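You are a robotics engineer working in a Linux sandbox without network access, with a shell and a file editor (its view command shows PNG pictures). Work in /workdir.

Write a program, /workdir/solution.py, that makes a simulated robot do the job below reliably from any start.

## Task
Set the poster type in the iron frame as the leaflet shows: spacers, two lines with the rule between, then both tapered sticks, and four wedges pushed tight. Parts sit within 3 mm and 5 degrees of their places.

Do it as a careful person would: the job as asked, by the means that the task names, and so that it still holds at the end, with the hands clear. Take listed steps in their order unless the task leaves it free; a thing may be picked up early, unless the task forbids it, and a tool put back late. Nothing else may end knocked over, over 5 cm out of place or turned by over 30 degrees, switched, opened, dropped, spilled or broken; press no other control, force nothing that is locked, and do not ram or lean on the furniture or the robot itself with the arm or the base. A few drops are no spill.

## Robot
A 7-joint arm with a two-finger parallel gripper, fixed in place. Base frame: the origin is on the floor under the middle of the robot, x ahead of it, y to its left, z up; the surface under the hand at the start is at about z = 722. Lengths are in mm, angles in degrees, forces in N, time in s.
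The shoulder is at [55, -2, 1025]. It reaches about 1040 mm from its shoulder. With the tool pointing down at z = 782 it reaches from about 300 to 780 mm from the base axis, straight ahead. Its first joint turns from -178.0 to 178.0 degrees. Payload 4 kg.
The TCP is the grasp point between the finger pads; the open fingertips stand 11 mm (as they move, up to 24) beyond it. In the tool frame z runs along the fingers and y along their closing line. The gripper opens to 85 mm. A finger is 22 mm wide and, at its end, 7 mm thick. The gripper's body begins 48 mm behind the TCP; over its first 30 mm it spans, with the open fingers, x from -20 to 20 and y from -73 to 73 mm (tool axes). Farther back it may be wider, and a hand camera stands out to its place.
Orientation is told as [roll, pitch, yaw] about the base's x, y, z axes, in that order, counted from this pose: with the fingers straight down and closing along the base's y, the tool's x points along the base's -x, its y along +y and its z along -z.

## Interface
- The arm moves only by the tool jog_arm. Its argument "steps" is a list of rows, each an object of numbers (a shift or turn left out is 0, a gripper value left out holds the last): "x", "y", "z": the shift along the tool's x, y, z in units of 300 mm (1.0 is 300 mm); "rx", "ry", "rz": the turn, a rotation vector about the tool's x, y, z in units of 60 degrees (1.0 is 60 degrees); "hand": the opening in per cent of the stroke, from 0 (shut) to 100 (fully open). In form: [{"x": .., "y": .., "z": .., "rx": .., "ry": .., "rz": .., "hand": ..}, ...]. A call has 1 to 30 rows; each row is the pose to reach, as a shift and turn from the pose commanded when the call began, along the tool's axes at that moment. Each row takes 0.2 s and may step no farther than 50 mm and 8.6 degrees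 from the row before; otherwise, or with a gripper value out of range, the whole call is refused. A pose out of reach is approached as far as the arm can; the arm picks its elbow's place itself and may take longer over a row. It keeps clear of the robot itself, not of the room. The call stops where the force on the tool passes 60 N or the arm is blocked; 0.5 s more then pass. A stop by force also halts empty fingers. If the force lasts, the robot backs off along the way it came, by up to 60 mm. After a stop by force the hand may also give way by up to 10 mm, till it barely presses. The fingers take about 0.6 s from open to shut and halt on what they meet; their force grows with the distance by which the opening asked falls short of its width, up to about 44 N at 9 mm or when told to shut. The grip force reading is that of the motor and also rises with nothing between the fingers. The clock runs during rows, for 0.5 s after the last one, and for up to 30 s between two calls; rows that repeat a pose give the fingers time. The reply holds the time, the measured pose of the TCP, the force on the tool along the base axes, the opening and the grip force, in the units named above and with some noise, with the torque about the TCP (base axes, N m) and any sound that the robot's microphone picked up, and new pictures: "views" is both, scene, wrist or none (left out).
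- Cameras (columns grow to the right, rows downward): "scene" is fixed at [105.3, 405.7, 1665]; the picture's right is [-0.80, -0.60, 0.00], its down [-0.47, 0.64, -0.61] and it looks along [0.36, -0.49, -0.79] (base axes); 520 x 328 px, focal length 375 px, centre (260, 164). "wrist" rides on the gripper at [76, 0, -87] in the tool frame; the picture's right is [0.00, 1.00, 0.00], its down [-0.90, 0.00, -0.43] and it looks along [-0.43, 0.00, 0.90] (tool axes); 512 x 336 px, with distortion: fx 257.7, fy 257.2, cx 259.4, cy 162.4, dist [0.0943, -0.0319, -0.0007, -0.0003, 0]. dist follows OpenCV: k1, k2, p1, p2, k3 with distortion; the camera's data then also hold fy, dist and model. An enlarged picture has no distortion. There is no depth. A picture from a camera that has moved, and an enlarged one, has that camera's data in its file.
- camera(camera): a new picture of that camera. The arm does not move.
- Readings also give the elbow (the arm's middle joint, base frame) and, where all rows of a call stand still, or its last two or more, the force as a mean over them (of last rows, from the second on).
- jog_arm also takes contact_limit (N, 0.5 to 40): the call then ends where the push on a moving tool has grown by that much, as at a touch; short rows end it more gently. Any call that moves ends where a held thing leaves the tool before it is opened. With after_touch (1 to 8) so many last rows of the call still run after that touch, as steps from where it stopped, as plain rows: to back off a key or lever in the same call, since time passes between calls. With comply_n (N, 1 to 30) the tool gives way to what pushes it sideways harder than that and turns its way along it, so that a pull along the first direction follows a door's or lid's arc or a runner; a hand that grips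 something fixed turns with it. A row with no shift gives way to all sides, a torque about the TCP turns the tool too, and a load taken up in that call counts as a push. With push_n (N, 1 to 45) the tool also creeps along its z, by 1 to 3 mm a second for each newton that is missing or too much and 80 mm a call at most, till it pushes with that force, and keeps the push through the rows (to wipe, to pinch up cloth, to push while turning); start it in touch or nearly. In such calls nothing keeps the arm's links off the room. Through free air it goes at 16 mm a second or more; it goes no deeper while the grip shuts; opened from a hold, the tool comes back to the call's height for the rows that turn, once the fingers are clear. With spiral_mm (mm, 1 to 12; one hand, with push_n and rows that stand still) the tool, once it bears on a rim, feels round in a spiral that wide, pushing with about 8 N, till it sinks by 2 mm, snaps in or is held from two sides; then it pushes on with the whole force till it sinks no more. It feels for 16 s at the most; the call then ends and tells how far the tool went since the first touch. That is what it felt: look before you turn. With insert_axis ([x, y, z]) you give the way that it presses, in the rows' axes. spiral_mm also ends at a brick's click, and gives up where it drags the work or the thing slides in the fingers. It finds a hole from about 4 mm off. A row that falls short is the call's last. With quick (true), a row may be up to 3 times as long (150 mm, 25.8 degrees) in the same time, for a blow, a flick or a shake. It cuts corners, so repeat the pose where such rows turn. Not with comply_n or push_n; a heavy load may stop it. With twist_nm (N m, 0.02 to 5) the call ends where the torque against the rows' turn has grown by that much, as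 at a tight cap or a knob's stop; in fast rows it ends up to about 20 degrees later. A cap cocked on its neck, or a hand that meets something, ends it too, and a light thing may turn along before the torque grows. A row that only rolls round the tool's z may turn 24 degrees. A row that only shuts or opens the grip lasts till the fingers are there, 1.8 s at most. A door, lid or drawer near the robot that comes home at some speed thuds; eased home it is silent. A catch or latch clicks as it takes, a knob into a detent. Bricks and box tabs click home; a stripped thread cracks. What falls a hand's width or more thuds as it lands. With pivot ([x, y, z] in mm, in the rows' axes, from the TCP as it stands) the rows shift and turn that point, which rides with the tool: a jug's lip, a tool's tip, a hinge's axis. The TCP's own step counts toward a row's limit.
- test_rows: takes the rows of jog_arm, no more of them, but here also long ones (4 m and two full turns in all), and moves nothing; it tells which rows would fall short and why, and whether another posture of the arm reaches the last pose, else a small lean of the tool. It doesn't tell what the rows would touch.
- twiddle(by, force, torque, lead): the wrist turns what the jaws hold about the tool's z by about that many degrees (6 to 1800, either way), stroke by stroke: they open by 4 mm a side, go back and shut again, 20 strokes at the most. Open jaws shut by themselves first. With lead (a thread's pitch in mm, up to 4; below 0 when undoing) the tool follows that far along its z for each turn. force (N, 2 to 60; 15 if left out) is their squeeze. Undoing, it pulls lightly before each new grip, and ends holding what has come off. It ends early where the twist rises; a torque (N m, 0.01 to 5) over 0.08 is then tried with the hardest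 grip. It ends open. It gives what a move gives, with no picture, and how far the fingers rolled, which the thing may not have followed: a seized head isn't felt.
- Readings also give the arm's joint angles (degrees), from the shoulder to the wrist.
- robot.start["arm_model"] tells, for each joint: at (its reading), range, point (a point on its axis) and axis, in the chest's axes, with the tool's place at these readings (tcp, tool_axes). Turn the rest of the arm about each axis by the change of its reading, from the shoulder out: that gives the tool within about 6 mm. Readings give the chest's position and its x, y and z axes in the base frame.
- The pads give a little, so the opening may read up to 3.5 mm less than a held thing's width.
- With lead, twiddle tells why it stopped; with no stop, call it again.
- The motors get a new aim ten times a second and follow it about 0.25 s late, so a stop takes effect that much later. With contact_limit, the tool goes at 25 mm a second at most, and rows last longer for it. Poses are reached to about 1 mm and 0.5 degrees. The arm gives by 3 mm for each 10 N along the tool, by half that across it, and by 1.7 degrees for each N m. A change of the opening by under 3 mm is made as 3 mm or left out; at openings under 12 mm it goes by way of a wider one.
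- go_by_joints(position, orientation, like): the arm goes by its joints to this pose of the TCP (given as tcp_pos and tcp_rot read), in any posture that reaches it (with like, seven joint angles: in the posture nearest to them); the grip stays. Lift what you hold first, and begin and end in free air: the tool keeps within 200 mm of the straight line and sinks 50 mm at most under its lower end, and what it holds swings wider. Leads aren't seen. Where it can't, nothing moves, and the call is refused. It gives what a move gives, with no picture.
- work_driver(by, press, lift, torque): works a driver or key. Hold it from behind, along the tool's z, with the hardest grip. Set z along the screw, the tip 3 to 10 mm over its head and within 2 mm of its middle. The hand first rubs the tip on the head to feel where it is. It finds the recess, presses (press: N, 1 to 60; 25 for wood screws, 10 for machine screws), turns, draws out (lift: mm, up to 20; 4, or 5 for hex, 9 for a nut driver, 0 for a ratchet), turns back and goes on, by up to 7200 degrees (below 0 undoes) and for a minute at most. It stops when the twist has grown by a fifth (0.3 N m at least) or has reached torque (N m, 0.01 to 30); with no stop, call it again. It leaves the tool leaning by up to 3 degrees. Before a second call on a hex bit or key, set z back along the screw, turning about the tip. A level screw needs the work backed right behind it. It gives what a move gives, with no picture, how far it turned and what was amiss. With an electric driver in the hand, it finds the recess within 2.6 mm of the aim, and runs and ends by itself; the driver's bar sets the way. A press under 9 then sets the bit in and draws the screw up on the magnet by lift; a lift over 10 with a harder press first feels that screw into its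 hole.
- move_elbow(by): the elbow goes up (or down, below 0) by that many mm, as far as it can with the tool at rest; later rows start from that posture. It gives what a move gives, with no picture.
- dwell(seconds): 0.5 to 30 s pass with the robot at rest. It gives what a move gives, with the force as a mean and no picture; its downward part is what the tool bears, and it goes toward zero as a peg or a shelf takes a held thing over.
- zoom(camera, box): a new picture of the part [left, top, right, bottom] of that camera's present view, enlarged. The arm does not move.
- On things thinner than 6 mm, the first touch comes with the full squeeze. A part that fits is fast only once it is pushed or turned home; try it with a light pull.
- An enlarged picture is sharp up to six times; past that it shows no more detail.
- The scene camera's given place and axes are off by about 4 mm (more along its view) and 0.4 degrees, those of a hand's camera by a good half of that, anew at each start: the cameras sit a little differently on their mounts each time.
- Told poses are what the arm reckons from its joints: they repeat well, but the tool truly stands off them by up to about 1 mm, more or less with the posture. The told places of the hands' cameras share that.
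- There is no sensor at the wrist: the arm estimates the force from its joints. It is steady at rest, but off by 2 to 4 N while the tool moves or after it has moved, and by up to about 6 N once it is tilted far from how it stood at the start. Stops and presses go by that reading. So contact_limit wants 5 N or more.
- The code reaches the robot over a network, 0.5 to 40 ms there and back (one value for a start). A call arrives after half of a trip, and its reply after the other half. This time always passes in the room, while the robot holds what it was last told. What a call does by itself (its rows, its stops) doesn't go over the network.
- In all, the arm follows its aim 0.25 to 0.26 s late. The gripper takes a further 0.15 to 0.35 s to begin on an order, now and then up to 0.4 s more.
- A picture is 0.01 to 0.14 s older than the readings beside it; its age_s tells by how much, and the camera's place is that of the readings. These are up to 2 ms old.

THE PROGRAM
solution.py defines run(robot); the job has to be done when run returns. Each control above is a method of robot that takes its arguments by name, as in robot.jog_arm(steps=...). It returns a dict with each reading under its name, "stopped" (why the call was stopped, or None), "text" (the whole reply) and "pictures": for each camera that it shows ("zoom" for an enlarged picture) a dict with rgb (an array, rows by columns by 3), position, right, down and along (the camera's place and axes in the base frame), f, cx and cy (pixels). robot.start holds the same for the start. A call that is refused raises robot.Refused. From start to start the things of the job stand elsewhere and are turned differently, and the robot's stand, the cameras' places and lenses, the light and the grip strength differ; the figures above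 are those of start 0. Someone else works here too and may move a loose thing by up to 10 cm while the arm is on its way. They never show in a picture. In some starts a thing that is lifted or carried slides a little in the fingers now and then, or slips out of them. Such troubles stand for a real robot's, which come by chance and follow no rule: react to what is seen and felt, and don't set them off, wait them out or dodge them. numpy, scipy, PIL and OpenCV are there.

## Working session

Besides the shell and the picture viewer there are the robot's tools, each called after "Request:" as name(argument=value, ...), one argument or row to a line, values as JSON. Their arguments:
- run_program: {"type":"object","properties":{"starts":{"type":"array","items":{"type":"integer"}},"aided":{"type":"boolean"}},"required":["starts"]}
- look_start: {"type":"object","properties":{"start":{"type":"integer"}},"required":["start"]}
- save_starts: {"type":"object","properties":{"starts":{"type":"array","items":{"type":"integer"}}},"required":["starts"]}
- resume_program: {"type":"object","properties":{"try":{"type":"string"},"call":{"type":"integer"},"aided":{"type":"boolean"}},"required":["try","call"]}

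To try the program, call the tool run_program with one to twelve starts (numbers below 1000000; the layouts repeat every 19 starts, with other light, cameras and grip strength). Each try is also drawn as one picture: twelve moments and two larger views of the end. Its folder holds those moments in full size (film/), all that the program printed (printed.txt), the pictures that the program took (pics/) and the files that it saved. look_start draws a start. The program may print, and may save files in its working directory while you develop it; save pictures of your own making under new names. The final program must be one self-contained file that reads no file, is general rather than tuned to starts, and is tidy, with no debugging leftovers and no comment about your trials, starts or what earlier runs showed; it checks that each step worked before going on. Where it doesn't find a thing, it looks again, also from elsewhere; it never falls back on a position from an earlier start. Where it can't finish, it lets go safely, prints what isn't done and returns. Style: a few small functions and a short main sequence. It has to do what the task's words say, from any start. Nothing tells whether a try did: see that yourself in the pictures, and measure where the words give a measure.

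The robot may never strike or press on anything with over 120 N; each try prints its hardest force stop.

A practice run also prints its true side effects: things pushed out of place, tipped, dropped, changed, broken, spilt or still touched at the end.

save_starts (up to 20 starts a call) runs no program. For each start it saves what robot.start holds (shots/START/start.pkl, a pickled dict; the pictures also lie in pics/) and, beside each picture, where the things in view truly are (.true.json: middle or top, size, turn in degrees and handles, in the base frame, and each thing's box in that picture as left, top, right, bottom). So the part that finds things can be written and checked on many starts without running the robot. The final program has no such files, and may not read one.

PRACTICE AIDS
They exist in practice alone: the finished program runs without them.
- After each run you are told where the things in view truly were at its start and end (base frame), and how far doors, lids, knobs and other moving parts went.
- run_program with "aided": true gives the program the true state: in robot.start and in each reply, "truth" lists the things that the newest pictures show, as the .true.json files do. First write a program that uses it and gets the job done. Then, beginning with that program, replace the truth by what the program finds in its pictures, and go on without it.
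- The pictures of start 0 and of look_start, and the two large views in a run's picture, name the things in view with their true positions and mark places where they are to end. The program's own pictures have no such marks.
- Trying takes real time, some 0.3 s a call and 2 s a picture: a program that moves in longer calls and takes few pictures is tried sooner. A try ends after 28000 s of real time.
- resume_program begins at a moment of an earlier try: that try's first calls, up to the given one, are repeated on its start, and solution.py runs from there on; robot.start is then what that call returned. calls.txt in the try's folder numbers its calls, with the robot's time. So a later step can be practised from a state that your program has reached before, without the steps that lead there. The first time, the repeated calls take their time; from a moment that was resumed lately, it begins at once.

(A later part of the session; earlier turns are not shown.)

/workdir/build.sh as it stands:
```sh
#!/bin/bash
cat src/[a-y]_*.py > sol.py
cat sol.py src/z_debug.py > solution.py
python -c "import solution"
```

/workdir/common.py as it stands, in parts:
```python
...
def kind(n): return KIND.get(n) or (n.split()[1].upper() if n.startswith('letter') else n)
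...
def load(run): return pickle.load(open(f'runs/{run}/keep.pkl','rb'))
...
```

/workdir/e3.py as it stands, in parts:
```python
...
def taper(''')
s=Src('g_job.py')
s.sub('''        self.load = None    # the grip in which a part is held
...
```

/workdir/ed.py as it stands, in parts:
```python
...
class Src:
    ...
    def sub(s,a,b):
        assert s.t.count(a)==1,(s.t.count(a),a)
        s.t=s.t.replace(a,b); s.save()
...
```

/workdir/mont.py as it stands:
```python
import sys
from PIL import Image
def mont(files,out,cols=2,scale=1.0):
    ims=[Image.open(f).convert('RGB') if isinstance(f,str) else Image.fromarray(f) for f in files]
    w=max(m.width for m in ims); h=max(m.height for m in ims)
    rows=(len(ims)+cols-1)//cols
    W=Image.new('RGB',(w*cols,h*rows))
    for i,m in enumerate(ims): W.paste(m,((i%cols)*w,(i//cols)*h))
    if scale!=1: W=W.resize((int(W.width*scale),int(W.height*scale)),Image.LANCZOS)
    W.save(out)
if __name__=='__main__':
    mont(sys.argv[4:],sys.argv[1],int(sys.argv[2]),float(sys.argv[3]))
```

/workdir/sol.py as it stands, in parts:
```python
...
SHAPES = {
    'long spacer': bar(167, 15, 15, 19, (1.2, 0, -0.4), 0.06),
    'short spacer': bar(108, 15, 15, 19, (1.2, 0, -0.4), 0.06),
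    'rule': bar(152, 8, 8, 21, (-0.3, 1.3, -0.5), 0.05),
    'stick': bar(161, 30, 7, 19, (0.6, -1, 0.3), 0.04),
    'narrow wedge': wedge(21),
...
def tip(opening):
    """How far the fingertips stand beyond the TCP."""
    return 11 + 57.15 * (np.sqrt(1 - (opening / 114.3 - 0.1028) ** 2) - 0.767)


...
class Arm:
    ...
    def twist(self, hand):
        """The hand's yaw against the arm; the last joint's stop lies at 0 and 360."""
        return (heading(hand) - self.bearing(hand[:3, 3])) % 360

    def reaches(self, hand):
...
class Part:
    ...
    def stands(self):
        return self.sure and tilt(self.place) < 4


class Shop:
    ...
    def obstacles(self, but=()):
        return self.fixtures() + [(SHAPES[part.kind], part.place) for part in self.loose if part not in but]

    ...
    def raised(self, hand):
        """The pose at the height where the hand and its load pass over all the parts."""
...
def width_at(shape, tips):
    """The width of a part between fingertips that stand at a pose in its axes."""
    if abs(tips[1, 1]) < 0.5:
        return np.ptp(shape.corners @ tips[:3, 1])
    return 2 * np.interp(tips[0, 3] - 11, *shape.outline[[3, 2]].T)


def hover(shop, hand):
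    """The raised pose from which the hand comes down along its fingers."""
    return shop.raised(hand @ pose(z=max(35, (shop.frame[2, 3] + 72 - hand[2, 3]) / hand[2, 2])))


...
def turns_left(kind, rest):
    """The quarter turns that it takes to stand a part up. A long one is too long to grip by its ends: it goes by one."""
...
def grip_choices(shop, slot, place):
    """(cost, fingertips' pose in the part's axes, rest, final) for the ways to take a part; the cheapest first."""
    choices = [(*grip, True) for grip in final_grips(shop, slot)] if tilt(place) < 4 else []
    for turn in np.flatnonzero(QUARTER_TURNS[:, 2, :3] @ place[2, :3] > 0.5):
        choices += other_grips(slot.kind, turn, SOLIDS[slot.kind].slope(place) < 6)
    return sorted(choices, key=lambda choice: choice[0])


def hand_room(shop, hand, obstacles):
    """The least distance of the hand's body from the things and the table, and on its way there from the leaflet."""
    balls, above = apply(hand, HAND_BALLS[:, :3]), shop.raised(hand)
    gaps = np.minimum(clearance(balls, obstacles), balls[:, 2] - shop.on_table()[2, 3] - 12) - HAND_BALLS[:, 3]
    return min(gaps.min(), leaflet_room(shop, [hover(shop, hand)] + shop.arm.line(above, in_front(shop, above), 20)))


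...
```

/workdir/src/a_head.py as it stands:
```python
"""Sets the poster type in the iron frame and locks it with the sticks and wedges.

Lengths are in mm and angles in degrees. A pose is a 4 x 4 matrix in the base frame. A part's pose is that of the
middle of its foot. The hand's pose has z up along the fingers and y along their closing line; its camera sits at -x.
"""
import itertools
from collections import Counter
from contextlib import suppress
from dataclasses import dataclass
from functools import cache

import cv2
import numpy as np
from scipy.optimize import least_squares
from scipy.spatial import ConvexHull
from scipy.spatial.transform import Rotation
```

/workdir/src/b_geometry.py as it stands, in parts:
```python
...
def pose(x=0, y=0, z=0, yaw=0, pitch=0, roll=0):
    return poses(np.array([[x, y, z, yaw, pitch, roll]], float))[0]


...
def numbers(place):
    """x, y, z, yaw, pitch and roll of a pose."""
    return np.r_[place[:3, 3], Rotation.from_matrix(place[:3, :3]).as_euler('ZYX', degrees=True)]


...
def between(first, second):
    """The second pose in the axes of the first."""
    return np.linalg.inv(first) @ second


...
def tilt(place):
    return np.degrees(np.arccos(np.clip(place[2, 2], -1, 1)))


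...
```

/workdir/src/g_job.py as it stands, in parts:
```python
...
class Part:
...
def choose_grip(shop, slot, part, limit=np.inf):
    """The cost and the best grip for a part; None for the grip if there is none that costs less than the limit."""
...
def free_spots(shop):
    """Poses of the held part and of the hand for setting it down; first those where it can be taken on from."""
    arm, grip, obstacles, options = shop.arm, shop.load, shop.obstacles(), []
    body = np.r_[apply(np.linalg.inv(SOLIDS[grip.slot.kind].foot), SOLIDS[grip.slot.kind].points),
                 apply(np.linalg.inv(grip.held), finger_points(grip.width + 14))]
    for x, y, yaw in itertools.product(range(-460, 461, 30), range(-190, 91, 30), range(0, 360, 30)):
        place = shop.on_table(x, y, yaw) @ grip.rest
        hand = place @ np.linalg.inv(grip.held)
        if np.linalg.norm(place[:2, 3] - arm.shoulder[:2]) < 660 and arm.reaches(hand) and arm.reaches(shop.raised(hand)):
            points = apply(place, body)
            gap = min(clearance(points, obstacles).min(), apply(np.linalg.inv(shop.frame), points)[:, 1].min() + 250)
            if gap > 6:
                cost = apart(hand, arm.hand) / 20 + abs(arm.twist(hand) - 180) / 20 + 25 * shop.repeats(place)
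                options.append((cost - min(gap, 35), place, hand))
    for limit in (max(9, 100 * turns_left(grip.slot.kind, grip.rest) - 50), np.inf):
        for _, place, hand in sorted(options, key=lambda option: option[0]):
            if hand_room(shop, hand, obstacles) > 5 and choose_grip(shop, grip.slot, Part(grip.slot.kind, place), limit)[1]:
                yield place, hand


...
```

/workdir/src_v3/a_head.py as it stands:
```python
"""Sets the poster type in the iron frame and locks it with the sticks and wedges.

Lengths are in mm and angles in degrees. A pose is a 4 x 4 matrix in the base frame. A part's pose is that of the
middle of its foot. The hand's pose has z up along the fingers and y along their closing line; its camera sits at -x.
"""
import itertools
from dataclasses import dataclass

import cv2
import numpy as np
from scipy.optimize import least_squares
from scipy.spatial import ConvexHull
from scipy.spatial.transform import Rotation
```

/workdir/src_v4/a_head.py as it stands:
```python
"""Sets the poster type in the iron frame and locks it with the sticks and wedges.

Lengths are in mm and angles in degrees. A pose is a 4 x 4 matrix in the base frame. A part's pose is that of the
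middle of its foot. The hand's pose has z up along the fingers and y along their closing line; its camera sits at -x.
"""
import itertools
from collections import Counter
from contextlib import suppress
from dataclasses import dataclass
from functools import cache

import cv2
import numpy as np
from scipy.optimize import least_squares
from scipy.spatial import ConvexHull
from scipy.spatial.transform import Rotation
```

View /workdir/v/a.png

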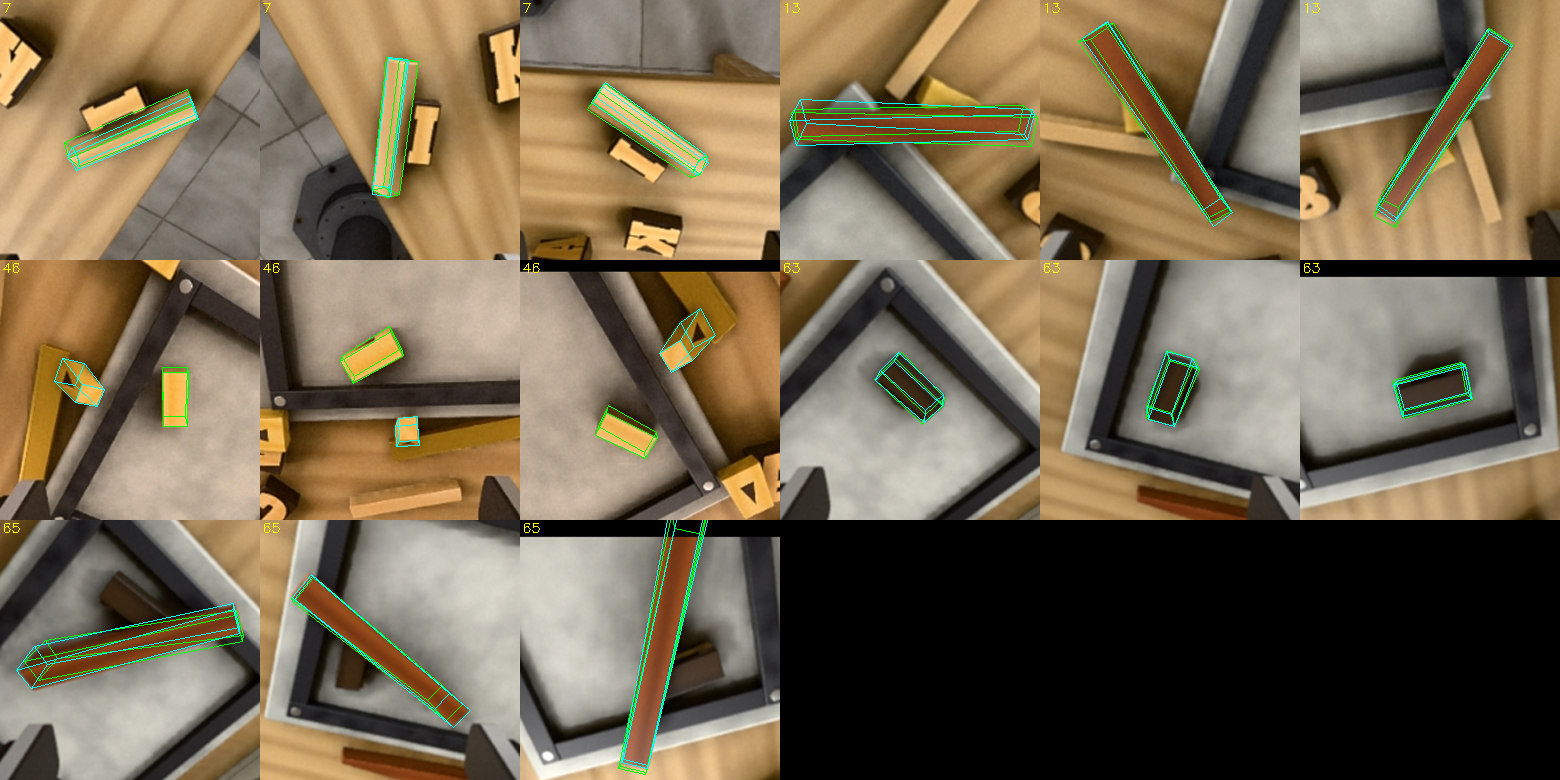

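```bash
cd /workdir && sleep 420; cat chain.out; echo; ./build.sh
```

```text
0 L 1 final 0s | 1 stick 88 [223 2>0] [136 45>49] [36 45>45] final 6s | 2 stick 20 [21 21>0] final 3s | 3 long s 89 [220 5>0] [136 45>45] [36 45>45] final 6s | 4 & 89 [120 1>0] [40 35>55] final 3s | 5 narrow 0 final 0s | 6 A 90 [121 1>0] [44 35>55] final 4s | 7 short  45 [77 46>0] final 2s | 8 Y 89 [39 34>55] final 1s | 9 wide w 2 final 0s | 10 rule 88 [225 6>15] [137 45>45] [36 45>45] final 3s | 11 L 0 final 0s | 12 wide w 89 [120 1>0] [40 35>55] final 3s | 13 stick 85 [220 5>0] [136 45>49] [121 0>0] [120 0>0] [120 0>0] [120 0>0] 13s | 14 K 152 [230 23>5] [140 35>55] [40 35>55] final 4s | 15 wide w 19 [22 19>5] final 2s | 16 long s 88 [221 12>0] [136 45>45] [36 45>45] final 4s | 20 C 31 [20 32>0] final 2s | 21 stick 20 [21 21>0] final 1s | 22 rule 89 [221 21>0] [143 45>45] [37 45>45] final 3s | 23 L 0 final 0s | 24 short  10 [21 10>0] final 3s | 25 N 179 [157 35>55] [40 35>55] final 2s | 26 K 89 [121 1>0] [40 35>55] final 3s | 27 C 91 [39 36>55] final 1s | 28 rule 89 [221 1>0] [136 45>45] [37 45>45] final 4s | 29 long s 89 [221 22>0] [136 45>45] [121 0>0] [36 45>45] final 6s | 30 stick 89 [220 1>0] [136 45>49] [37 45>45] final 4s | 31 wide w 52 [23 47>5] final 2s | 32 Y 179 [140 36>55] [40 35>55] final 1s | 33 A 0 final 0s | 34 stick 22 [21 23>0] final 3s | 35 stick 0 final 0s | 36 narrow 179 [150 36>55] [40 35>55] final 2s | 37 N 35 [21 36>0] final 3s | 38 & 10 [21 10>0] final 3s | 40 I 90 [37 46>45] final 1s | 41 wide w 0 final 0s | 42 A 32 [27 12>20] final 2s | 43 wide w 2 final 0s | 44 rule 89 [232 0>0] [136 45>45] [36 45>45] final 5s | 46 narrow 89 [127 3>0] [40 35>55] final 3s | 47 long s 21 [24 16>10] final 2s | 54 C 90 [127 2>0] [40 35>55] final 4s | 55 wide w 0 final 0s | 56 A 90 [50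 35>55] final 1s | 57 L 0 final 0s | 58 stick 0 final 0s | 59 N 92 [108 37>55] final 1s | 60 short  32 [21 33>0] final 2s | 61 rule 87 [232 10>0] [136 45>45] [37 45>45] final 5s | 62 Y 0 final 0s | 63 I 89 [80 35>55] final 1s | 64 long s 0 final 0s | 65 stick 81 [221 22>0] [149 45>49] [36 45>45] final 4s | 
```

```bash
cd /workdir && export OMP_NUM_THREADS=1; cat > t_c13.py <<'E'
import sys; sys.argv=['x','13']
exec(open('t_chain.py').read())
print(); print(numbers(between(sh.frame,part.place)), part.place[2,:3], turns_left(k,part.place), np.linalg.norm(sh.frame[:2,3]-sh.arm.shoulder[:2]))
sh.loose.append(part); sh.load=None
for cost,tips,rest,final in grip_choices(sh,slot,part.place):
    if cost>100: break
    w=width_at(SHAPES[k],tips); cen=part.place@tips@pose(z=tip(w))
    print(cost,w,tilt(cen),sh.arm.reaches(cen),sh.arm.reaches(hover(sh,cen)),sh.arm.reaches(sh.raised(cen)),hand_room(sh,cen,sh.obstacles(but=[part])),sh.arm.twist(cen),sh.raised(cen)[2,3])
print([(p.kind,p.stands()) for p in sh.loose])
E
python t_c13.py
```

```text
13 stick 85 [220 5>0] [136 45>49] [121 0>0] [120 0>0] [120 0>0] [120 0>0] 13s | 
[-130.  -199.5   56.5  -90.   -90.     0. ] [1. 0. 0.] 1 571.2507599135316
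35.0 21.214285714285715 45.000000000000014 True False False 34.040484023506565 156.97410876241105 931.7868280801946
[('stick', np.True_), ('wide wedge', np.True_), ('narrow wedge', np.True_), ('narrow wedge', np.True_), ('&', np.True_), ('N', np.True_), ('K', np.True_), ('C', np.True_), ('A', np.True_), ('Y', np.True_), ('I', np.True_), ('long spacer', np.True_), ('rule', np.True_), ('short spacer', np.True_), ('stick', np.False_)]<sys>:0: UserWarning: Gimbal lock detected. Setting third angle to zero since it is not possible to uniquely determine all angles.
```

```bash
cd /workdir && export OMP_NUM_THREADS=1; cat > e4.py <<'E'
from ed import Src
s=Src('a_head.py'); s.sub('from contextlib import suppress\n','from contextlib import suppress\nfrom copy import copy\n')
s=Src('g_job.py')
s.sub('''            if hand_room(shop, hand, obstacles) > 5 and choose_grip(shop, grip.slot, Part(grip.slot.kind, place), limit)[1]:
''','''            later, part = copy(shop), Part(grip.slot.kind, place)
            later.load, later.loose = None, shop.loose + [part]
            if hand_room(shop, hand, obstacles) > 5 and choose_grip(later, grip.slot, part, limit)[1]:
''')
E
python e4.py; ./build.sh; (timeout 500 python t_chain.py 1 3 10 13 16 22 28 > c1.out 2>&1 &); timeout 500 python t_chain.py 29 30 44 61 65 14 4 2>&1; sleep 5; cat c1.out
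```

```text
29 long s 89 [221 22>0] [136 45>45] [36 45>45] final 6s | 30 stick 89 [220 1>0] [136 45>49] [37 45>45] final 4s | 44 rule 89 [232 0>0] [136 45>45] [36 45>45] final 6s | 61 rule 87 [232 10>0] [136 45>45] [37 45>45] final 5s | 65 stick 81 [221 22>0] [149 45>49] [36 45>45] final 3s | 14 K 152 [230 23>5] [140 35>55] [40 35>55] final 4s | 4 & 89 [120 1>0] [40 35>55] final 4s | 1 stick 88 [223 2>0] [136 45>49] [36 45>45] final 6s | 3 long s 89 [220 5>0] [136 45>45] [36 45>45] final 6s | 10 rule 88 [225 6>15] [137 45>45] [36 45>45] final 4s | 13 stick 85 [220 5>0] [136 45>49] [36 45>45] final 5s | 16 long s 88 [221 12>0] [136 45>45] [36 45>45] final 5s | 22 rule 89 [221 21>0] [143 45>45] [37 45>45] final 3s | 28 rule 89 [221 1>0] [136 45>45] [37 45>45] final 5s | 
```

Request:
run_program(
  starts=[124,125,126,127,128,129,130,131,132,133,134,135],
  aided=true,
)

```text
start 124: the program ran to its end; ended at 1408 s after 786 calls; force stops 0; side effects: none; picture: runs/020_start124/film.png
truly, at the start (base frame, mm): long spacer middle [816.0, 219.0, 731.0], turned -13.0 degrees; short spacer middle [226.0, 368.0, 731.0], turned -44.0 degrees; letter c block middle [324.0, 623.0, 734.0], turned 134.0 degrees; letter l block middle [340.0, 194.0, 734.0], turned -82.0 degrees; letter a block middle [168.0, 698.0, 734.0], turned 89.0 degrees; letter y block middle [289.0, 448.0, 734.0], turned -82.0 degrees; ampersand block middle [145.0, 500.0, 734.0], turned 5.0 degrees; letter i block middle [217.0, 252.0, 734.0], turned -152.0 degrees; letter n block middle [458.0, 88.0, 734.0], turned 152.0 degrees; letter k block middle [372.0, 418.0, 734.0], turned -138.0 degrees; brass rule middle [725.0, 154.0, 734.0], turned -45.0 degrees;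 tapered stick middle [704.0, 97.0, 731.0], turned -47.0 degrees; tapered stick middle [645.0, 49.0, 731.0], turned 142.0 degrees; wide wedge middle [544.0, 54.0, 731.0], turned 52.0 degrees; wide wedge middle [496.0, -5.0, 731.0], turned 42.0 degrees; narrow wedge middle [587.0, -38.0, 731.0], turned 27.0 degrees
truly, at the end (base frame, mm): long spacer middle [544.0, 358.0, 756.0], turned 135.0 degrees; short spacer middle [447.0, 368.0, 756.0], turned -135.0 degrees; letter c block middle [566.0, 290.0, 758.0], turned -45.0 degrees; letter l block middle [542.0, 314.0, 758.0], turned -45.0 degrees; letter a block middle [516.0, 340.0, 758.0], turned -45.0 degrees; letter y block middle [486.0, 369.0, 758.0], turned -45.0 degrees; ampersand block middle [521.0, 253.0, 758.0], turned -45.0 degrees; letter i block middle [497.0, 277.0, 758.0], turned 135.0 degrees; letter n block middle [473.0, 301.0, 758.0], turned -45.0 degrees; letter k block middle [444.0, 330.0, 758.0], turned -45.0 degrees; brass rule middle [505.0, 309.0, 758.0], turned -45.0 degrees; tapered stick middle [456.0, 270.0, 756.0], turned -41.0 degrees; tapered stick middle [554.0, 238.0, 756.0], turned -139.0 degrees; wide wedge middle [546.0, 201.0, 756.0], turned 41.0 degrees; wide wedge middle [465.0, 233.0, 756.0], turned 139.0 degrees; narrow wedge middle [409.0, 281.0, 756.0], turned 139.0 degrees
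I: the grip missed
stick: stopped in row 5: the held thing left the tool; the commanded pose is now the measured one
narrow wedge: stopped in row 5: the held thing left the tool; the commanded pose is now the measured one
done
calls 786 pics 148 real 2726

start 125: the program ran to its end; ended at 1023 s after 591 calls; force stops 0; side effects: none; picture: runs/020_start125/film.png
truly, at the start (base frame, mm): long spacer middle [624.0, -409.0, 731.0], turned -91.0 degrees; short spacer middle [382.0, 123.0, 731.0], turned -100.0 degrees; letter c block middle [515.0, 376.0, 734.0], turned 89.0 degrees; letter l block middle [657.0, 231.0, 734.0], turned -44.0 degrees; letter a block middle [643.0, 326.0, 734.0], turned -166.0 degrees; letter y block middle [455.0, 99.0, 734.0], turned 171.0 degrees; ampersand block middle [310.0, 107.0, 734.0], turned -103.0 degrees; letter i block middle [443.0, 299.0, 734.0], turned -39.0 degrees; letter n block middle [361.0, 258.0, 734.0], turned 173.0 degrees; letter k block middle [542.0, 149.0, 734.0], turned -161.0 degrees; brass rule middle [569.0, -410.0, 734.0], turned -85.0 degrees; tapered stick middle [509.0, -393.0, 731.0], turned -89.0 degrees; tapered stick middle [453.0, -352.0, 731.0], turned 88.0 degrees; wide wedge middle [305.0, -292.0, 731.0], turned -15.0 degrees; wide wedge middle [392.0, -296.0, 731.0], turned -32.0 degrees; narrow wedge middle [383.0, -383.0, 731.0], turned 2.0 degrees
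truly, at the end (base frame, mm): long spacer middle [588.0, -82.0, 756.0], turned -90.0 degrees; short spacer middle [526.0, -6.0, 756.0], turned 180.0 degrees; letter c block middle [555.0, -146.0, 758.0], turned -90.0 degrees; letter l block middle [555.0, -111.0, 758.0], turned -90.0 degrees; letter a block middle [555.0, -74.0, 758.0], turned -90.0 degrees; letter y block middle [555.0, -33.0, 758.0], turned -90.0 degrees; ampersand block middle [497.0, -140.0, 758.0], turned -90.0 degrees; letter i block middle [497.0, -105.0, 758.0], turned -90.0 degrees; letter n block middle [497.0, -72.0, 758.0], turned -90.0 degrees; letter k block middle [497.0, -31.0, 758.0], turned -90.0 degrees; brass rule middle [526.0, -89.0, 758.0], turned -90.0 degrees; tapered stick middle [463.0, -82.0, 756.0], turned -86.0 degrees; tapered stick middle [510.0, -174.0, 756.0], turned 176.0 degrees; wide wedge middle [478.0, -194.0, 756.0], turned -4.0 degrees; wide wedge middle [443.0, -114.0, 756.0], turned 94.0 degrees; narrow wedge middle [551.0, -199.0, 756.0], turned -4.0 degrees
done
calls 591 pics 90 real 2109

start 126: the program ran to its end; ended at 1395 s after 761 calls; force stops 0; side effects: none; picture: runs/020_start126/film.png
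truly, at the start (base frame, mm): long spacer middle [754.0, 211.0, 731.0], turned -46.0 degrees; short spacer middle [212.0, 290.0, 731.0], turned -75.0 degrees; letter c block middle [280.0, 670.0, 734.0], turned -114.0 degrees; letter l block middle [331.0, 468.0, 734.0], turned -152.0 degrees; letter a block middle [302.0, 240.0, 734.0], turned 89.0 degrees; letter y block middle [80.0, 551.0, 734.0], turned -139.0 degrees; ampersand block middle [239.0, 458.0, 734.0], turned 123.0 degrees; letter i block middle [199.0, 518.0, 734.0], turned -136.0 degrees; letter n block middle [120.0, 406.0, 734.0], turned 58.0 degrees; letter k block middle [340.0, 620.0, 734.0], turned 58.0 degrees; brass rule middle [707.0, 171.0, 734.0], turned -47.0 degrees; tapered stick middle [653.0, 153.0, 731.0], turned -41.0 degrees; tapered stick middle [631.0, 68.0, 731.0], turned 126.0 degrees; wide wedge middle [406.0, 150.0, 731.0], turned 53.0 degrees; wide wedge middle [481.0, 42.0, 731.0], turned 67.0 degrees; narrow wedge middle [522.0, -20.0, 731.0], turned 49.0 degrees
truly, at the end (base frame, mm): long spacer middle [508.0, 393.0, 756.0], turned -45.0 degrees; short spacer middle [411.0, 404.0, 756.0], turned -135.0 degrees; letter c block middle [531.0, 325.0, 758.0], turned -45.0 degrees; letter l block middle [506.0, 349.0, 758.0], turned -45.0 degrees; letter a block middle [480.0, 376.0, 758.0], turned -45.0 degrees; letter y block middle [451.0, 405.0, 758.0], turned -45.0 degrees; ampersand block middle [486.0, 288.0, 758.0], turned -45.0 degrees; letter i block middle [461.0, 313.0, 758.0], turned 135.0 degrees; letter n block middle [438.0, 336.0, 758.0], turned -45.0 degrees; letter k block middle [409.0, 365.0, 758.0], turned -45.0 degrees; brass rule middle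 [470.0, 345.0, 758.0], turned -45.0 degrees; tapered stick middle [421.0, 304.0, 756.0], turned -41.0 degrees; tapered stick middle [519.0, 273.0, 756.0], turned -139.0 degrees; wide wedge middle [430.0, 268.0, 756.0], turned 139.0 degrees; wide wedge middle [510.0, 237.0, 756.0], turned 41.0 degrees; narrow wedge middle [566.0, 285.0, 756.0], turned 41.0 degrees
C: stopped in row 9: the held thing left the tool; the commanded pose is now the measured one
K: stopped in row 6: the held thing left the tool; the commanded pose is now the measured one
N: stopped in row 5: the held thing left the tool; the commanded pose is now the measured one
done
calls 761 pics 149 real 2668

start 127: the program ran to its end; ended at 1141 s after 652 calls; force stops 0; side effects: none; picture: runs/020_start127/film.png
truly, at the start (base frame, mm): long spacer middle [669.0, 359.0, 731.0], turned -35.0 degrees; short spacer middle [160.0, 482.0, 731.0], turned 18.0 degrees; letter c block middle [93.0, 654.0, 734.0], turned 20.0 degrees; letter l block middle [353.0, 707.0, 734.0], turned 23.0 degrees; letter a block middle [203.0, 600.0, 734.0], turned 144.0 degrees; letter y block middle [129.0, 852.0, 734.0], turned -149.0 degrees; ampersand block middle [247.0, 741.0, 734.0], turned 23.0 degrees; letter i block middle [1.0, 676.0, 734.0], turned 24.0 degrees; letter n block middle [234.0, 355.0, 734.0], turned 157.0 degrees; letter k block middle [73.0, 556.0, 734.0], turned -67.0 degrees; brass rule middle [642.0, 289.0, 734.0], turned -39.0 degrees; tapered stick middle [585.0, 269.0, 731.0], turned -47.0 degrees; tapered stick middle [550.0, 208.0, 731.0], turned 133.0 degrees; wide wedge middle [378.0, 213.0, 731.0], turned 68.0 degrees; wide wedge middle [476.0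, 191.0, 731.0], turned 17.0 degrees; narrow wedge middle [503.0, 114.0, 731.0], turned 72.0 degrees
truly, at the end (base frame, mm): long spacer middle [438.0, 535.0, 756.0], turned 135.0 degrees; short spacer middle [341.0, 545.0, 756.0], turned 45.0 degrees; letter c block middle [460.0, 466.0, 758.0], turned -45.0 degrees; letter l block middle [436.0, 491.0, 758.0], turned -45.0 degrees; letter a block middle [410.0, 517.0, 758.0], turned -45.0 degrees; letter y block middle [380.0, 546.0, 758.0], turned -45.0 degrees; ampersand block middle [415.0, 429.0, 758.0], turned -45.0 degrees; letter i block middle [391.0, 454.0, 758.0], turned 135.0 degrees; letter n block middle [367.0, 478.0, 758.0], turned -45.0 degrees; letter k block middle [338.0, 507.0, 758.0], turned -45.0 degrees; brass rule middle [399.0, 486.0, 758.0], turned 135.0 degrees; tapered stick middle [350.0, 446.0, 756.0], turned -41.0 degrees; tapered stick middle [449.0, 414.0, 756.0], turned -139.0 degrees; wide wedge middle [440.0, 378.0, 756.0], turned 41.0 degrees; wide wedge middle [359.0, 410.0, 756.0], turned 139.0 degrees; narrow wedge middle [495.0, 426.0, 756.0], turned 41.0 degrees
done
calls 652 pics 99 real 2151

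start 128: the program ran to its end; ended at 1108 s after 641 calls; force stops 0; side effects: none; picture: runs/020_start128/film.png
truly, at the start (base frame, mm): long spacer middle [767.0, 248.0, 731.0], turned -39.0 degrees; short spacer middle [250.0, 501.0, 731.0], turned -44.0 degrees; letter c block middle [118.0, 675.0, 734.0], turned -91.0 degrees; letter l block middle [376.0, 174.0, 734.0], turned -128.0 degrees; letter a block middle [403.0, 538.0, 734.0], turned 128.0 degrees; letter y block middle [355.0, 704.0, 734.0], turned -30.0 degrees; ampersand block middle [195.0, 612.0, 734.0], turned -142.0 degrees; letter i block middle [306.0, 804.0, 734.0], turned -19.0 degrees; letter n block middle [291.0, 291.0, 734.0], turned -68.0 degrees; letter k block middle [173.0, 420.0, 734.0], turned -137.0 degrees; brass rule middle [727.0, 220.0, 734.0], turned -35.0 degrees; tapered stick middle [693.0, 174.0, 731.0], turned -49.0 degrees; tapered stick middle [653.0, 107.0, 731.0], turned 141.0 degrees; wide wedge middle [515.0, 116.0, 731.0], turned 55.0 degrees; wide wedge middle [554.0, 69.0, 731.0], turned 56.0 degrees; narrow wedge middle [553.0, -10.0, 731.0], turned 55.0 degrees
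truly, at the end (base frame, mm): long spacer middle [544.0, 429.0, 756.0], turned -45.0 degrees; short spacer middle [447.0, 439.0, 756.0], turned -135.0 degrees; letter c block middle [566.0, 360.0, 758.0], turned -45.0 degrees; letter l block middle [542.0, 385.0, 758.0], turned -45.0 degrees; letter a block middle [516.0, 411.0, 758.0], turned -45.0 degrees; letter y block middle [486.0, 440.0, 758.0], turned -45.0 degrees; ampersand block middle [521.0, 323.0, 758.0], turned -45.0 degrees; letter i block middle [497.0, 348.0, 758.0], turned -45.0 degrees; letter n block middle [473.0, 372.0, 758.0], turned -45.0 degrees; letter k block middle [444.0, 401.0, 758.0], turned -45.0 degrees; brass rule middle [506.0, 380.0, 758.0], turned -45.0 degrees; tapered stick middle [456.0, 340.0, 756.0], turned -41.0 degrees; tapered stick middle [554.0, 308.0, 756.0], turned -139.0 degrees; wide wedge middle [465.0, 303.0, 756.0], turned 139.0 degrees; wide wedge middle [546.0, 272.0, 756.0], turned 41.0 degrees; narrow wedge middle [601.0, 320.0, 756.0], turned 41.0 degrees
done
calls 641 pics 99 real 2133

start 129: the program ran to its end; ended at 1159 s after 663 calls; force stops 0; side effects: none; picture: runs/020_start129/film.png
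truly, at the start (base frame, mm): long spacer middle [606.0, -293.0, 731.0], turned -91.0 degrees; short spacer middle [479.0, 230.0, 731.0], turned -85.0 degrees; letter c block middle [574.0, 375.0, 734.0], turned 172.0 degrees; letter l block middle [671.0, 158.0, 734.0], turned -50.0 degrees; letter a block middle [551.0, 191.0, 734.0], turned -27.0 degrees; letter y block middle [425.0, 492.0, 734.0], turned -101.0 degrees; ampersand block middle [681.0, 377.0, 734.0], turned 56.0 degrees; letter i block middle [371.0, 395.0, 734.0], turned -173.0 degrees; letter n block middle [333.0, 38.0, 734.0], turned -136.0 degrees; letter k block middle [409.0, 310.0, 734.0], turned 54.0 degrees; brass rule middle [555.0, -289.0, 734.0], turned -88.0 degrees; tapered stick middle [513.0, -246.0, 731.0], turned -88.0 degrees; tapered stick middle [449.0, -297.0, 731.0], turned 79.0 degrees; wide wedge middle [291.0, -57.0, 731.0], turned 0.0 degrees; wide wedge middle [323.0, -244.0, 731.0], turned -20.0 degrees; narrow wedge middle [382.0, -249.0, 731.0], turned 92.0 degrees
truly, at the end (base frame, mm): long spacer middle [588.0, 19.0, 756.0], turned 90.0 degrees; short spacer middle [526.0, 95.0, 756.0], turned 180.0 degrees; letter c block middle [555.0, -46.0, 758.0], turned -90.0 degrees; letter l block middle [555.0, -11.0, 758.0], turned -90.0 degrees; letter a block middle [555.0, 26.0, 758.0], turned -90.0 degrees; letter y block middle [555.0, 67.0, 758.0], turned -90.0 degrees; ampersand block middle [497.0, -40.0, 758.0], turned -90.0 degrees; letter i block middle [497.0, -5.0, 758.0], turned 90.0 degrees; letter n block middle [497.0, 28.0, 758.0], turned -90.0 degrees; letter k block middle [497.0, 69.0, 758.0], turned -90.0 degrees; brass rule middle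 [526.0, 11.0, 758.0], turned 90.0 degrees; tapered stick middle [463.0, 18.0, 756.0], turned -86.0 degrees; tapered stick middle [511.0, -74.0, 756.0], turned 176.0 degrees; wide wedge middle [443.0, -14.0, 756.0], turned 94.0 degrees; wide wedge middle [478.0, -94.0, 756.0], turned -4.0 degrees; narrow wedge middle [553.0, -99.0, 756.0], turned -4.0 degrees
long spacer: stopped in row 5: the held thing left the tool; the commanded pose is now the measured one
done
calls 663 pics 113 real 2271

start 130: the program ran to its end; ended at 1306 s after 724 calls; force stops 0; side effects: none; picture: runs/020_start130/film.png
truly, at the start (base frame, mm): long spacer middle [736.0, 281.0, 731.0], turned -52.0 degrees; short spacer middle [247.0, 337.0, 731.0], turned -81.0 degrees; letter c block middle [301.0, 634.0, 734.0], turned 138.0 degrees; letter l block middle [128.0, 590.0, 734.0], turned 98.0 degrees; letter a block middle [315.0, 522.0, 734.0], turned -84.0 degrees; letter y block middle [450.0, 757.0, 734.0], turned 61.0 degrees; ampersand block middle [322.0, 756.0, 734.0], turned 141.0 degrees; letter i block middle [212.0, 449.0, 734.0], turned -107.0 degrees; letter n block middle [30.0, 582.0, 734.0], turned -28.0 degrees; letter k block middle [196.0, 647.0, 734.0], turned -133.0 degrees; brass rule middle [702.0, 252.0, 734.0], turned -45.0 degrees; tapered stick middle [682.0, 197.0, 731.0], turned -34.0 degrees; tapered stick middle [612.0, 166.0, 731.0], turned 133.0 degrees; wide wedge middle [464.0, 145.0, 731.0], turned 2.0 degrees; wide wedge middle [524.0, 79.0, 731.0], turned 46.0 degrees; narrow wedge middle [585.0, 77.0, 731.0], turned 48.0 degrees
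truly, at the end (base frame, mm): long spacer middle [508.0, 464.0, 756.0], turned 135.0 degrees; short spacer middle [411.0, 475.0, 756.0], turned -135.0 degrees; letter c block middle [531.0, 396.0, 758.0], turned -45.0 degrees; letter l block middle [507.0, 420.0, 758.0], turned -45.0 degrees; letter a block middle [480.0, 446.0, 758.0], turned -45.0 degrees; letter y block middle [451.0, 476.0, 758.0], turned -45.0 degrees; ampersand block middle [486.0, 359.0, 758.0], turned -45.0 degrees; letter i block middle [461.0, 383.0, 758.0], turned 135.0 degrees; letter n block middle [438.0, 407.0, 758.0], turned -45.0 degrees; letter k block middle [409.0, 436.0, 758.0], turned -45.0 degrees; brass rule middle [470.0, 416.0, 758.0], turned -45.0 degrees; tapered stick middle [421.0, 375.0, 756.0], turned -41.0 degrees; tapered stick middle [519.0, 344.0, 756.0], turned -139.0 degrees; wide wedge middle [430.0, 338.0, 756.0], turned 139.0 degrees; wide wedge middle [510.0, 307.0, 756.0], turned 41.0 degrees; narrow wedge middle [566.0, 355.0, 756.0], turned 41.0 degrees
C: it was not found where it can be taken
the stick is out of its place
calls 724 pics 118 real 2533

start 131: the program ran to its end; ended at 1039 s after 609 calls; force stops 0; side effects: none; picture: runs/020_start131/film.png
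truly, at the start (base frame, mm): long spacer middle [631.0, -263.0, 731.0], turned -64.0 degrees; short spacer middle [361.0, 238.0, 731.0], turned 51.0 degrees; letter c block middle [458.0, 332.0, 734.0], turned -7.0 degrees; letter l block middle [526.0, 426.0, 734.0], turned 2.0 degrees; letter a block middle [629.0, 331.0, 734.0], turned -70.0 degrees; letter y block middle [749.0, 415.0, 734.0], turned 87.0 degrees; ampersand block middle [593.0, 502.0, 734.0], turned -79.0 degrees; letter i block middle [295.0, 397.0, 734.0], turned 166.0 degrees; letter n block middle [339.0, 76.0, 734.0], turned -146.0 degrees; letter k block middle [386.0, 406.0, 734.0], turned 169.0 degrees; brass rule middle [562.0, -211.0, 734.0], turned -93.0 degrees; tapered stick middle [517.0, -245.0, 731.0], turned -92.0 degrees; tapered stick middle [445.0, -224.0, 731.0], turned 88.0 degrees; wide wedge middle [344.0, -87.0, 731.0], turned 28.0 degrees; wide wedge middle [335.0, -211.0, 731.0], turned -38.0 degrees; narrow wedge middle [390.0, -270.0, 731.0], turned 96.0 degrees
truly, at the end (base frame, mm): long spacer middle [588.0, 68.0, 756.0], turned 90.0 degrees; short spacer middle [526.0, 144.0, 756.0], turned 0.0 degrees; letter c block middle [555.0, 4.0, 758.0], turned -90.0 degrees; letter l block middle [555.0, 39.0, 758.0], turned -90.0 degrees; letter a block middle [555.0, 76.0, 758.0], turned -90.0 degrees; letter y block middle [555.0, 117.0, 758.0], turned -90.0 degrees; ampersand block middle [497.0, 10.0, 758.0], turned -90.0 degrees; letter i block middle [497.0, 45.0, 758.0], turned -90.0 degrees; letter n block middle [497.0, 78.0, 758.0], turned -90.0 degrees; letter k block middle [497.0, 119.0, 758.0], turned -90.0 degrees; brass rule middle [526.0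, 61.0, 758.0], turned 90.0 degrees; tapered stick middle [463.0, 68.0, 756.0], turned -86.0 degrees; tapered stick middle [511.0, -24.0, 756.0], turned 176.0 degrees; wide wedge middle [479.0, -44.0, 756.0], turned -4.0 degrees; wide wedge middle [443.0, 36.0, 756.0], turned 94.0 degrees; narrow wedge middle [438.0, 109.0, 756.0], turned 94.0 degrees
done
calls 609 pics 94 real 2024

start 132: the program ran to its end; ended at 1184 s after 669 calls; force stops 0; side effects: none; picture: runs/020_start132/film.png
truly, at the start (base frame, mm): long spacer middle [711.0, 295.0, 731.0], turned -62.0 degrees; short spacer middle [218.0, 510.0, 731.0], turned -35.0 degrees; letter c block middle [133.0, 429.0, 734.0], turned 31.0 degrees; letter l block middle [200.0, 629.0, 734.0], turned -28.0 degrees; letter a block middle [109.0, 530.0, 734.0], turned -133.0 degrees; letter y block middle [280.0, 302.0, 734.0], turned -103.0 degrees; ampersand block middle [339.0, 616.0, 734.0], turned -127.0 degrees; letter i block middle [414.0, 806.0, 734.0], turned -137.0 degrees; letter n block middle [127.0, 778.0, 734.0], turned -141.0 degrees; letter k block middle [13.0, 543.0, 734.0], turned -140.0 degrees; brass rule middle [662.0, 270.0, 734.0], turned -45.0 degrees; tapered stick middle [620.0, 233.0, 731.0], turned -45.0 degrees; tapered stick middle [598.0, 175.0, 731.0], turned 135.0 degrees; wide wedge middle [443.0, 206.0, 731.0], turned 38.0 degrees; wide wedge middle [403.0, 151.0, 731.0], turned 32.0 degrees; narrow wedge middle [501.0, 159.0, 731.0], turned 55.0 degrees
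truly, at the end (base frame, mm): long spacer middle [473.0, 499.0, 756.0], turned 135.0 degrees; short spacer middle [376.0, 510.0, 756.0], turned -135.0 degrees; letter c block middle [496.0, 431.0, 758.0], turned -45.0 degrees; letter l block middle [471.0, 455.0, 758.0], turned -45.0 degrees; letter a block middle [445.0, 482.0, 758.0], turned -45.0 degrees; letter y block middle [416.0, 511.0, 758.0], turned -45.0 degrees; ampersand block middle [451.0, 394.0, 758.0], turned -45.0 degrees; letter i block middle [426.0, 419.0, 758.0], turned -45.0 degrees; letter n block middle [402.0, 442.0, 758.0], turned -45.0 degrees; letter k block middle [373.0, 471.0, 758.0], turned -45.0 degrees; brass rule middle [435.0, 451.0, 758.0], turned 135.0 degrees; tapered stick middle [385.0, 411.0, 756.0], turned -41.0 degrees; tapered stick middle [484.0, 379.0, 756.0], turned -139.0 degrees; wide wedge middle [475.0, 343.0, 756.0], turned 41.0 degrees; wide wedge middle [394.0, 374.0, 756.0], turned 139.0 degrees; narrow wedge middle [338.0, 423.0, 756.0], turned 139.0 degrees
I: stopped in row 8: the held thing left the tool; the commanded pose is now the measured one
done
calls 669 pics 112 real 2219

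start 133: the program ran to its end; ended at 1545 s after 958 calls; force stops 0; side effects: none; picture: runs/020_start133/film.png
truly, at the start (base frame, mm): long spacer middle [644.0, -394.0, 731.0], turned -95.0 degrees; short spacer middle [367.0, -129.0, 731.0], turned 92.0 degrees; letter c block middle [555.0, 174.0, 734.0], turned -90.0 degrees; letter l block middle [296.0, -255.0, 734.0], turned -16.0 degrees; letter a block middle [392.0, 121.0, 734.0], turned -137.0 degrees; letter y block middle [497.0, 58.0, 734.0], turned 147.0 degrees; ampersand block middle [747.0, 206.0, 734.0], turned -106.0 degrees; letter i block middle [286.0, 132.0, 734.0], turned 136.0 degrees; letter n block middle [573.0, 324.0, 734.0], turned 29.0 degrees; letter k block middle [786.0, 46.0, 734.0], turned 40.0 degrees; brass rule middle [572.0, -455.0, 734.0], turned -89.0 degrees; tapered stick middle [519.0, -433.0, 731.0], turned -100.0 degrees; tapered stick middle [447.0, -395.0, 731.0], turned 98.0 degrees; wide wedge middle [321.0, -327.0, 731.0], turned -9.0 degrees; wide wedge middle [361.0, -389.0, 731.0], turned -22.0 degrees; narrow wedge middle [361.0, -456.0, 731.0], turned -13.0 degrees
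truly, at the end (base frame, mm): long spacer middle [587.0, -132.0, 756.0], turned -90.0 degrees; short spacer middle [526.0, -56.0, 756.0], turned 180.0 degrees; letter c block middle [554.0, -196.0, 758.0], turned -90.0 degrees; letter l block middle [554.0, -161.0, 758.0], turned -90.0 degrees; letter a block middle [554.0, -124.0, 758.0], turned -90.0 degrees; letter y block middle [554.0, -83.0, 758.0], turned -90.0 degrees; ampersand block middle [495.0, -190.0, 758.0], turned -90.0 degrees; letter i block middle [496.0, -155.0, 758.0], turned 90.0 degrees; letter n block middle [496.0, -122.0, 758.0], turned -90.0 degrees; letter k block middle [496.0, -81.0, 758.0], turned -90.0 degrees; brass rule middle [525.0, -139.0, 758.0], turned -90.0 degrees; tapered stick middle [461.0, -114.0, 762.0], turned -86.0 degrees; tapered stick middle [510.0, -224.0, 756.0], turned 176.0 degrees; wide wedge middle [478.0, -244.0, 756.0], turned -4.0 degrees; wide wedge middle [443.0, -165.0, 756.0], turned 94.0 degrees; narrow wedge middle [439.0, -92.0, 756.0], turned 93.0 degrees
Y: it was not found where it can be taken
stick: stopped in row 5: the held thing left the tool; the commanded pose is now the measured one
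stick: it does not go home
stick: it does not go home
locks: the fingers found no room
locks: the fingers found no room
locks: the fingers found no room
locks: the fingers found no room
the stick is out of its place
calls 958 pics 228 real 2717

start 134: the program ran to its end; ended at 961 s after 569 calls; force stops 0; side effects: none; picture: runs/020_start134/film.png
truly, at the start (base frame, mm): long spacer middle [599.0, -419.0, 731.0], turned -89.0 degrees; short spacer middle [423.0, 31.0, 731.0], turned -153.0 degrees; letter c block middle [561.0, 141.0, 734.0], turned -87.0 degrees; letter l block middle [555.0, 68.0, 734.0], turned -35.0 degrees; letter a block middle [326.0, -124.0, 734.0], turned -87.0 degrees; letter y block middle [423.0, 147.0, 734.0], turned -169.0 degrees; ampersand block middle [315.0, 155.0, 734.0], turned -28.0 degrees; letter i block middle [567.0, 285.0, 734.0], turned -2.0 degrees; letter n block middle [655.0, 253.0, 734.0], turned 135.0 degrees; letter k block middle [481.0, 290.0, 734.0], turned -164.0 degrees; brass rule middle [561.0, -404.0, 734.0], turned -84.0 degrees; tapered stick middle [510.0, -415.0, 731.0], turned -88.0 degrees; tapered stick middle [443.0, -447.0, 731.0], turned 95.0 degrees; wide wedge middle [360.0, -337.0, 731.0], turned 37.0 degrees; wide wedge middle [369.0, -411.0, 731.0], turned 28.0 degrees; narrow wedge middle [354.0, -472.0, 731.0], turned 8.0 degrees
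truly, at the end (base frame, mm): long spacer middle [588.0, -132.0, 756.0], turned -90.0 degrees; short spacer middle [526.0, -56.0, 756.0], turned 180.0 degrees; letter c block middle [555.0, -196.0, 758.0], turned -90.0 degrees; letter l block middle [555.0, -161.0, 758.0], turned -90.0 degrees; letter a block middle [555.0, -124.0, 758.0], turned -90.0 degrees; letter y block middle [555.0, -83.0, 758.0], turned -90.0 degrees; ampersand block middle [497.0, -190.0, 758.0], turned -90.0 degrees; letter i block middle [497.0, -155.0, 758.0], turned -90.0 degrees; letter n block middle [497.0, -122.0, 758.0], turned -90.0 degrees; letter k block middle [497.0, -81.0, 758.0], turned -90.0 degrees; brass rule middle [526.0, -139.0, 758.0], turned -90.0 degrees; tapered stick middle [463.0, -132.0, 756.0], turned -86.0 degrees; tapered stick middle [510.0, -224.0, 756.0], turned 176.0 degrees; wide wedge middle [478.0, -244.0, 756.0], turned -4.0 degrees; wide wedge middle [443.0, -164.0, 756.0], turned 94.0 degrees; narrow wedge middle [551.0, -249.0, 756.0], turned -4.0 degrees
done
calls 569 pics 89 real 1898

start 135: the program ran to its end; ended at 1208 s after 683 calls; force stops 0; side effects: none; picture: runs/020_start135/film.png
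truly, at the start (base frame, mm): long spacer middle [773.0, 285.0, 731.0], turned -46.0 degrees; short spacer middle [352.0, 220.0, 731.0], turned -34.0 degrees; letter c block middle [252.0, 313.0, 734.0], turned -89.0 degrees; letter l block middle [369.0, 623.0, 734.0], turned -172.0 degrees; letter a block middle [334.0, 526.0, 734.0], turned 118.0 degrees; letter y block middle [462.0, 727.0, 734.0], turned 98.0 degrees; ampersand block middle [158.0, 482.0, 734.0], turned 7.0 degrees; letter i block middle [194.0, 586.0, 734.0], turned 47.0 degrees; letter n block middle [254.0, 436.0, 734.0], turned 62.0 degrees; letter k block middle [153.0, 722.0, 734.0], turned 48.0 degrees; brass rule middle [723.0, 234.0, 734.0], turned -49.0 degrees; tapered stick middle [679.0, 192.0, 731.0], turned -33.0 degrees; tapered stick middle [674.0, 92.0, 731.0], turned 142.0 degrees; wide wedge middle [491.0, 125.0, 731.0], turned 77.0 degrees; wide wedge middle [577.0, 79.0, 731.0], turned 21.0 degrees; narrow wedge middle [764.0, 103.0, 731.0], turned 13.0 degrees
truly, at the end (base frame, mm): long spacer middle [544.0, 429.0, 756.0], turned -45.0 degrees; short spacer middle [447.0, 439.0, 756.0], turned 45.0 degrees; letter c block middle [566.0, 360.0, 758.0], turned -45.0 degrees; letter l block middle [542.0, 385.0, 758.0], turned -45.0 degrees; letter a block middle [516.0, 411.0, 758.0], turned -45.0 degrees; letter y block middle [486.0, 440.0, 758.0], turned -45.0 degrees; ampersand block middle [521.0, 323.0, 758.0], turned -45.0 degrees; letter i block middle [497.0, 348.0, 758.0], turned -45.0 degrees; letter n block middle [473.0, 372.0, 758.0], turned -45.0 degrees; letter k block middle [444.0, 401.0, 758.0], turned -45.0 degrees; brass rule middle [505.0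, 380.0, 758.0], turned -45.0 degrees; tapered stick middle [456.0, 340.0, 755.0], turned -41.0 degrees; tapered stick middle [555.0, 309.0, 756.0], turned -139.0 degrees; wide wedge middle [546.0, 272.0, 756.0], turned 41.0 degrees; wide wedge middle [465.0, 303.0, 756.0], turned 139.0 degrees; narrow wedge middle [410.0, 351.0, 756.0], turned 139.0 degrees
done
calls 683 pics 103 real 2223
```

```bash
cd /workdir && export OMP_NUM_THREADS=1; python - <<'E'
from common import *
d=load('020_start130')
for q in d['pics'][-1]['truth']: print({k:v for k,v in q.items() if k!='box'}) if q['name'] not in [] and kind(q['name']) not in 'YALCKN&' else None
E
tail -32 runs/020_start130/log.txt | grep -v "jog_\|pic " | cut -c1-420 | tail -8; ls runs/020_start130
```

```text
{'name': 'long spacer', 'centre': [508.0, 464.0, 756.0], 'size': [167.0, 15.0, 19.0], 'yaw': 135.0, 'tilt': 0, 'foot_top_z': [746.0, 765.0]}
{'name': 'short spacer', 'centre': [411.0, 475.0, 756.0], 'size': [108.0, 15.0, 19.0], 'yaw': -135.0, 'tilt': 0, 'foot_top_z': [746.0, 765.0]}
{'name': 'letter i block', 'centre': [461.0, 383.0, 758.0], 'size': [21.0, 50.0, 23.0], 'yaw': 135.0, 'tilt': 0, 'foot_top_z': [746.0, 769.0]}
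{'name': 'brass rule', 'centre': [470.0, 416.0, 758.0], 'size': [152.0, 8.0, 23.0], 'yaw': -45.0, 'tilt': 0, 'foot_top_z': [746.0, 769.0]}
{'name': 'tapered stick', 'centre': [421.0, 375.0, 756.0], 'size': [161.0, 30.0, 19.0], 'yaw': -41.0, 'tilt': 0, 'foot_top_z': [746.0, 765.0]}
{'name': 'tapered stick', 'centre': [519.0, 344.0, 756.0], 'size': [161.0, 30.0, 19.0], 'yaw': -139.0, 'tilt': 0, 'foot_top_z': [746.0, 765.0]}
{'name': 'wide wedge', 'centre': [430.0, 338.0, 756.0], 'size': [42.0, 32.0, 19.0], 'yaw': 139.0, 'tilt': 0, 'foot_top_z': [746.0, 765.0]}
{'name': 'wide wedge', 'centre': [510.0, 307.0, 756.0], 'size': [42.0, 32.0, 19.0], 'yaw': 41.0, 'tilt': 0, 'foot_top_z': [746.0, 765.0]}
{'name': 'narrow wedge', 'centre': [566.0, 355.0, 756.0], 'size': [42.0, 21.0, 19.0], 'yaw': 41.0, 'tilt': 1, 'foot_top_z': [746.0, 766.0]}
      > inspect  [ -33.6 -685.4 -636.1   45.     0.     0. ] [12,14,16]
      < inspect 
        miss long[-0.  -0.2  0. ] shor[ 0.3 -0.6  0. ] Y[ 0.3 -0.4 -0.1] A[ 0.3 -0.3 -0.1] L[ 0.3 -0.3 -0.2] C[ 0.2 -0.4 -0.1] rule[ 0.4 -0.1  0. ] K[ 0.5 -0.3  0.2] N[ 0.4 -0.2 -0. ] I[ 0.2 -0.1  0.1] &[ 0.5 -0.2  0.1] stic[ 0.3 -1.7 -0. ] stic[ 1.8 -0.1 -0.1] narr[ 0.3  0.5 -0.1] narr[-1.6 -0.   0.2] wide[ 0.6  1.2 -0.2] wide[-1.3 -0.3  0.1] scores 80 56 83 83 84 84 40 80 82 82 82 56 63 74 76 68 72
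    < bites [1.1 1.6 1.3]
  < tighten True
> inspect 
< inspect 
  miss long[ 0.2 -0.2  0. ] shor[ 0.3 -0.4  0. ] Y[ 0.2  0.  -0.3] A[ 0.2  0.1 -0.1] L[0.  0.  0.1] C[ 0.1 -0.1 -0. ] rule[ 0.5 -0.1  0. ] K[0.5 0.1 0.2] N[ 0.4 -0.   0.3] I[ 0.3 -0.   0.3] &[0.4 0.  0.1] stic[ 0.1 -1.4 -0.1] stic[3.  0.3 0.4] narr[ 0.2  0.4 -0.5] narr[-1.1 -0.2  0.3] wide[ 0.5  1.  -0.6] wide[-0.7  0.   0.7] scores 79 55 82 83 83 84 36 80 81 82 81 51 52 66 62 63 70
calls.txt
film
film.png
keep.pkl
log.txt
pics
printed.txt
solution.py
```

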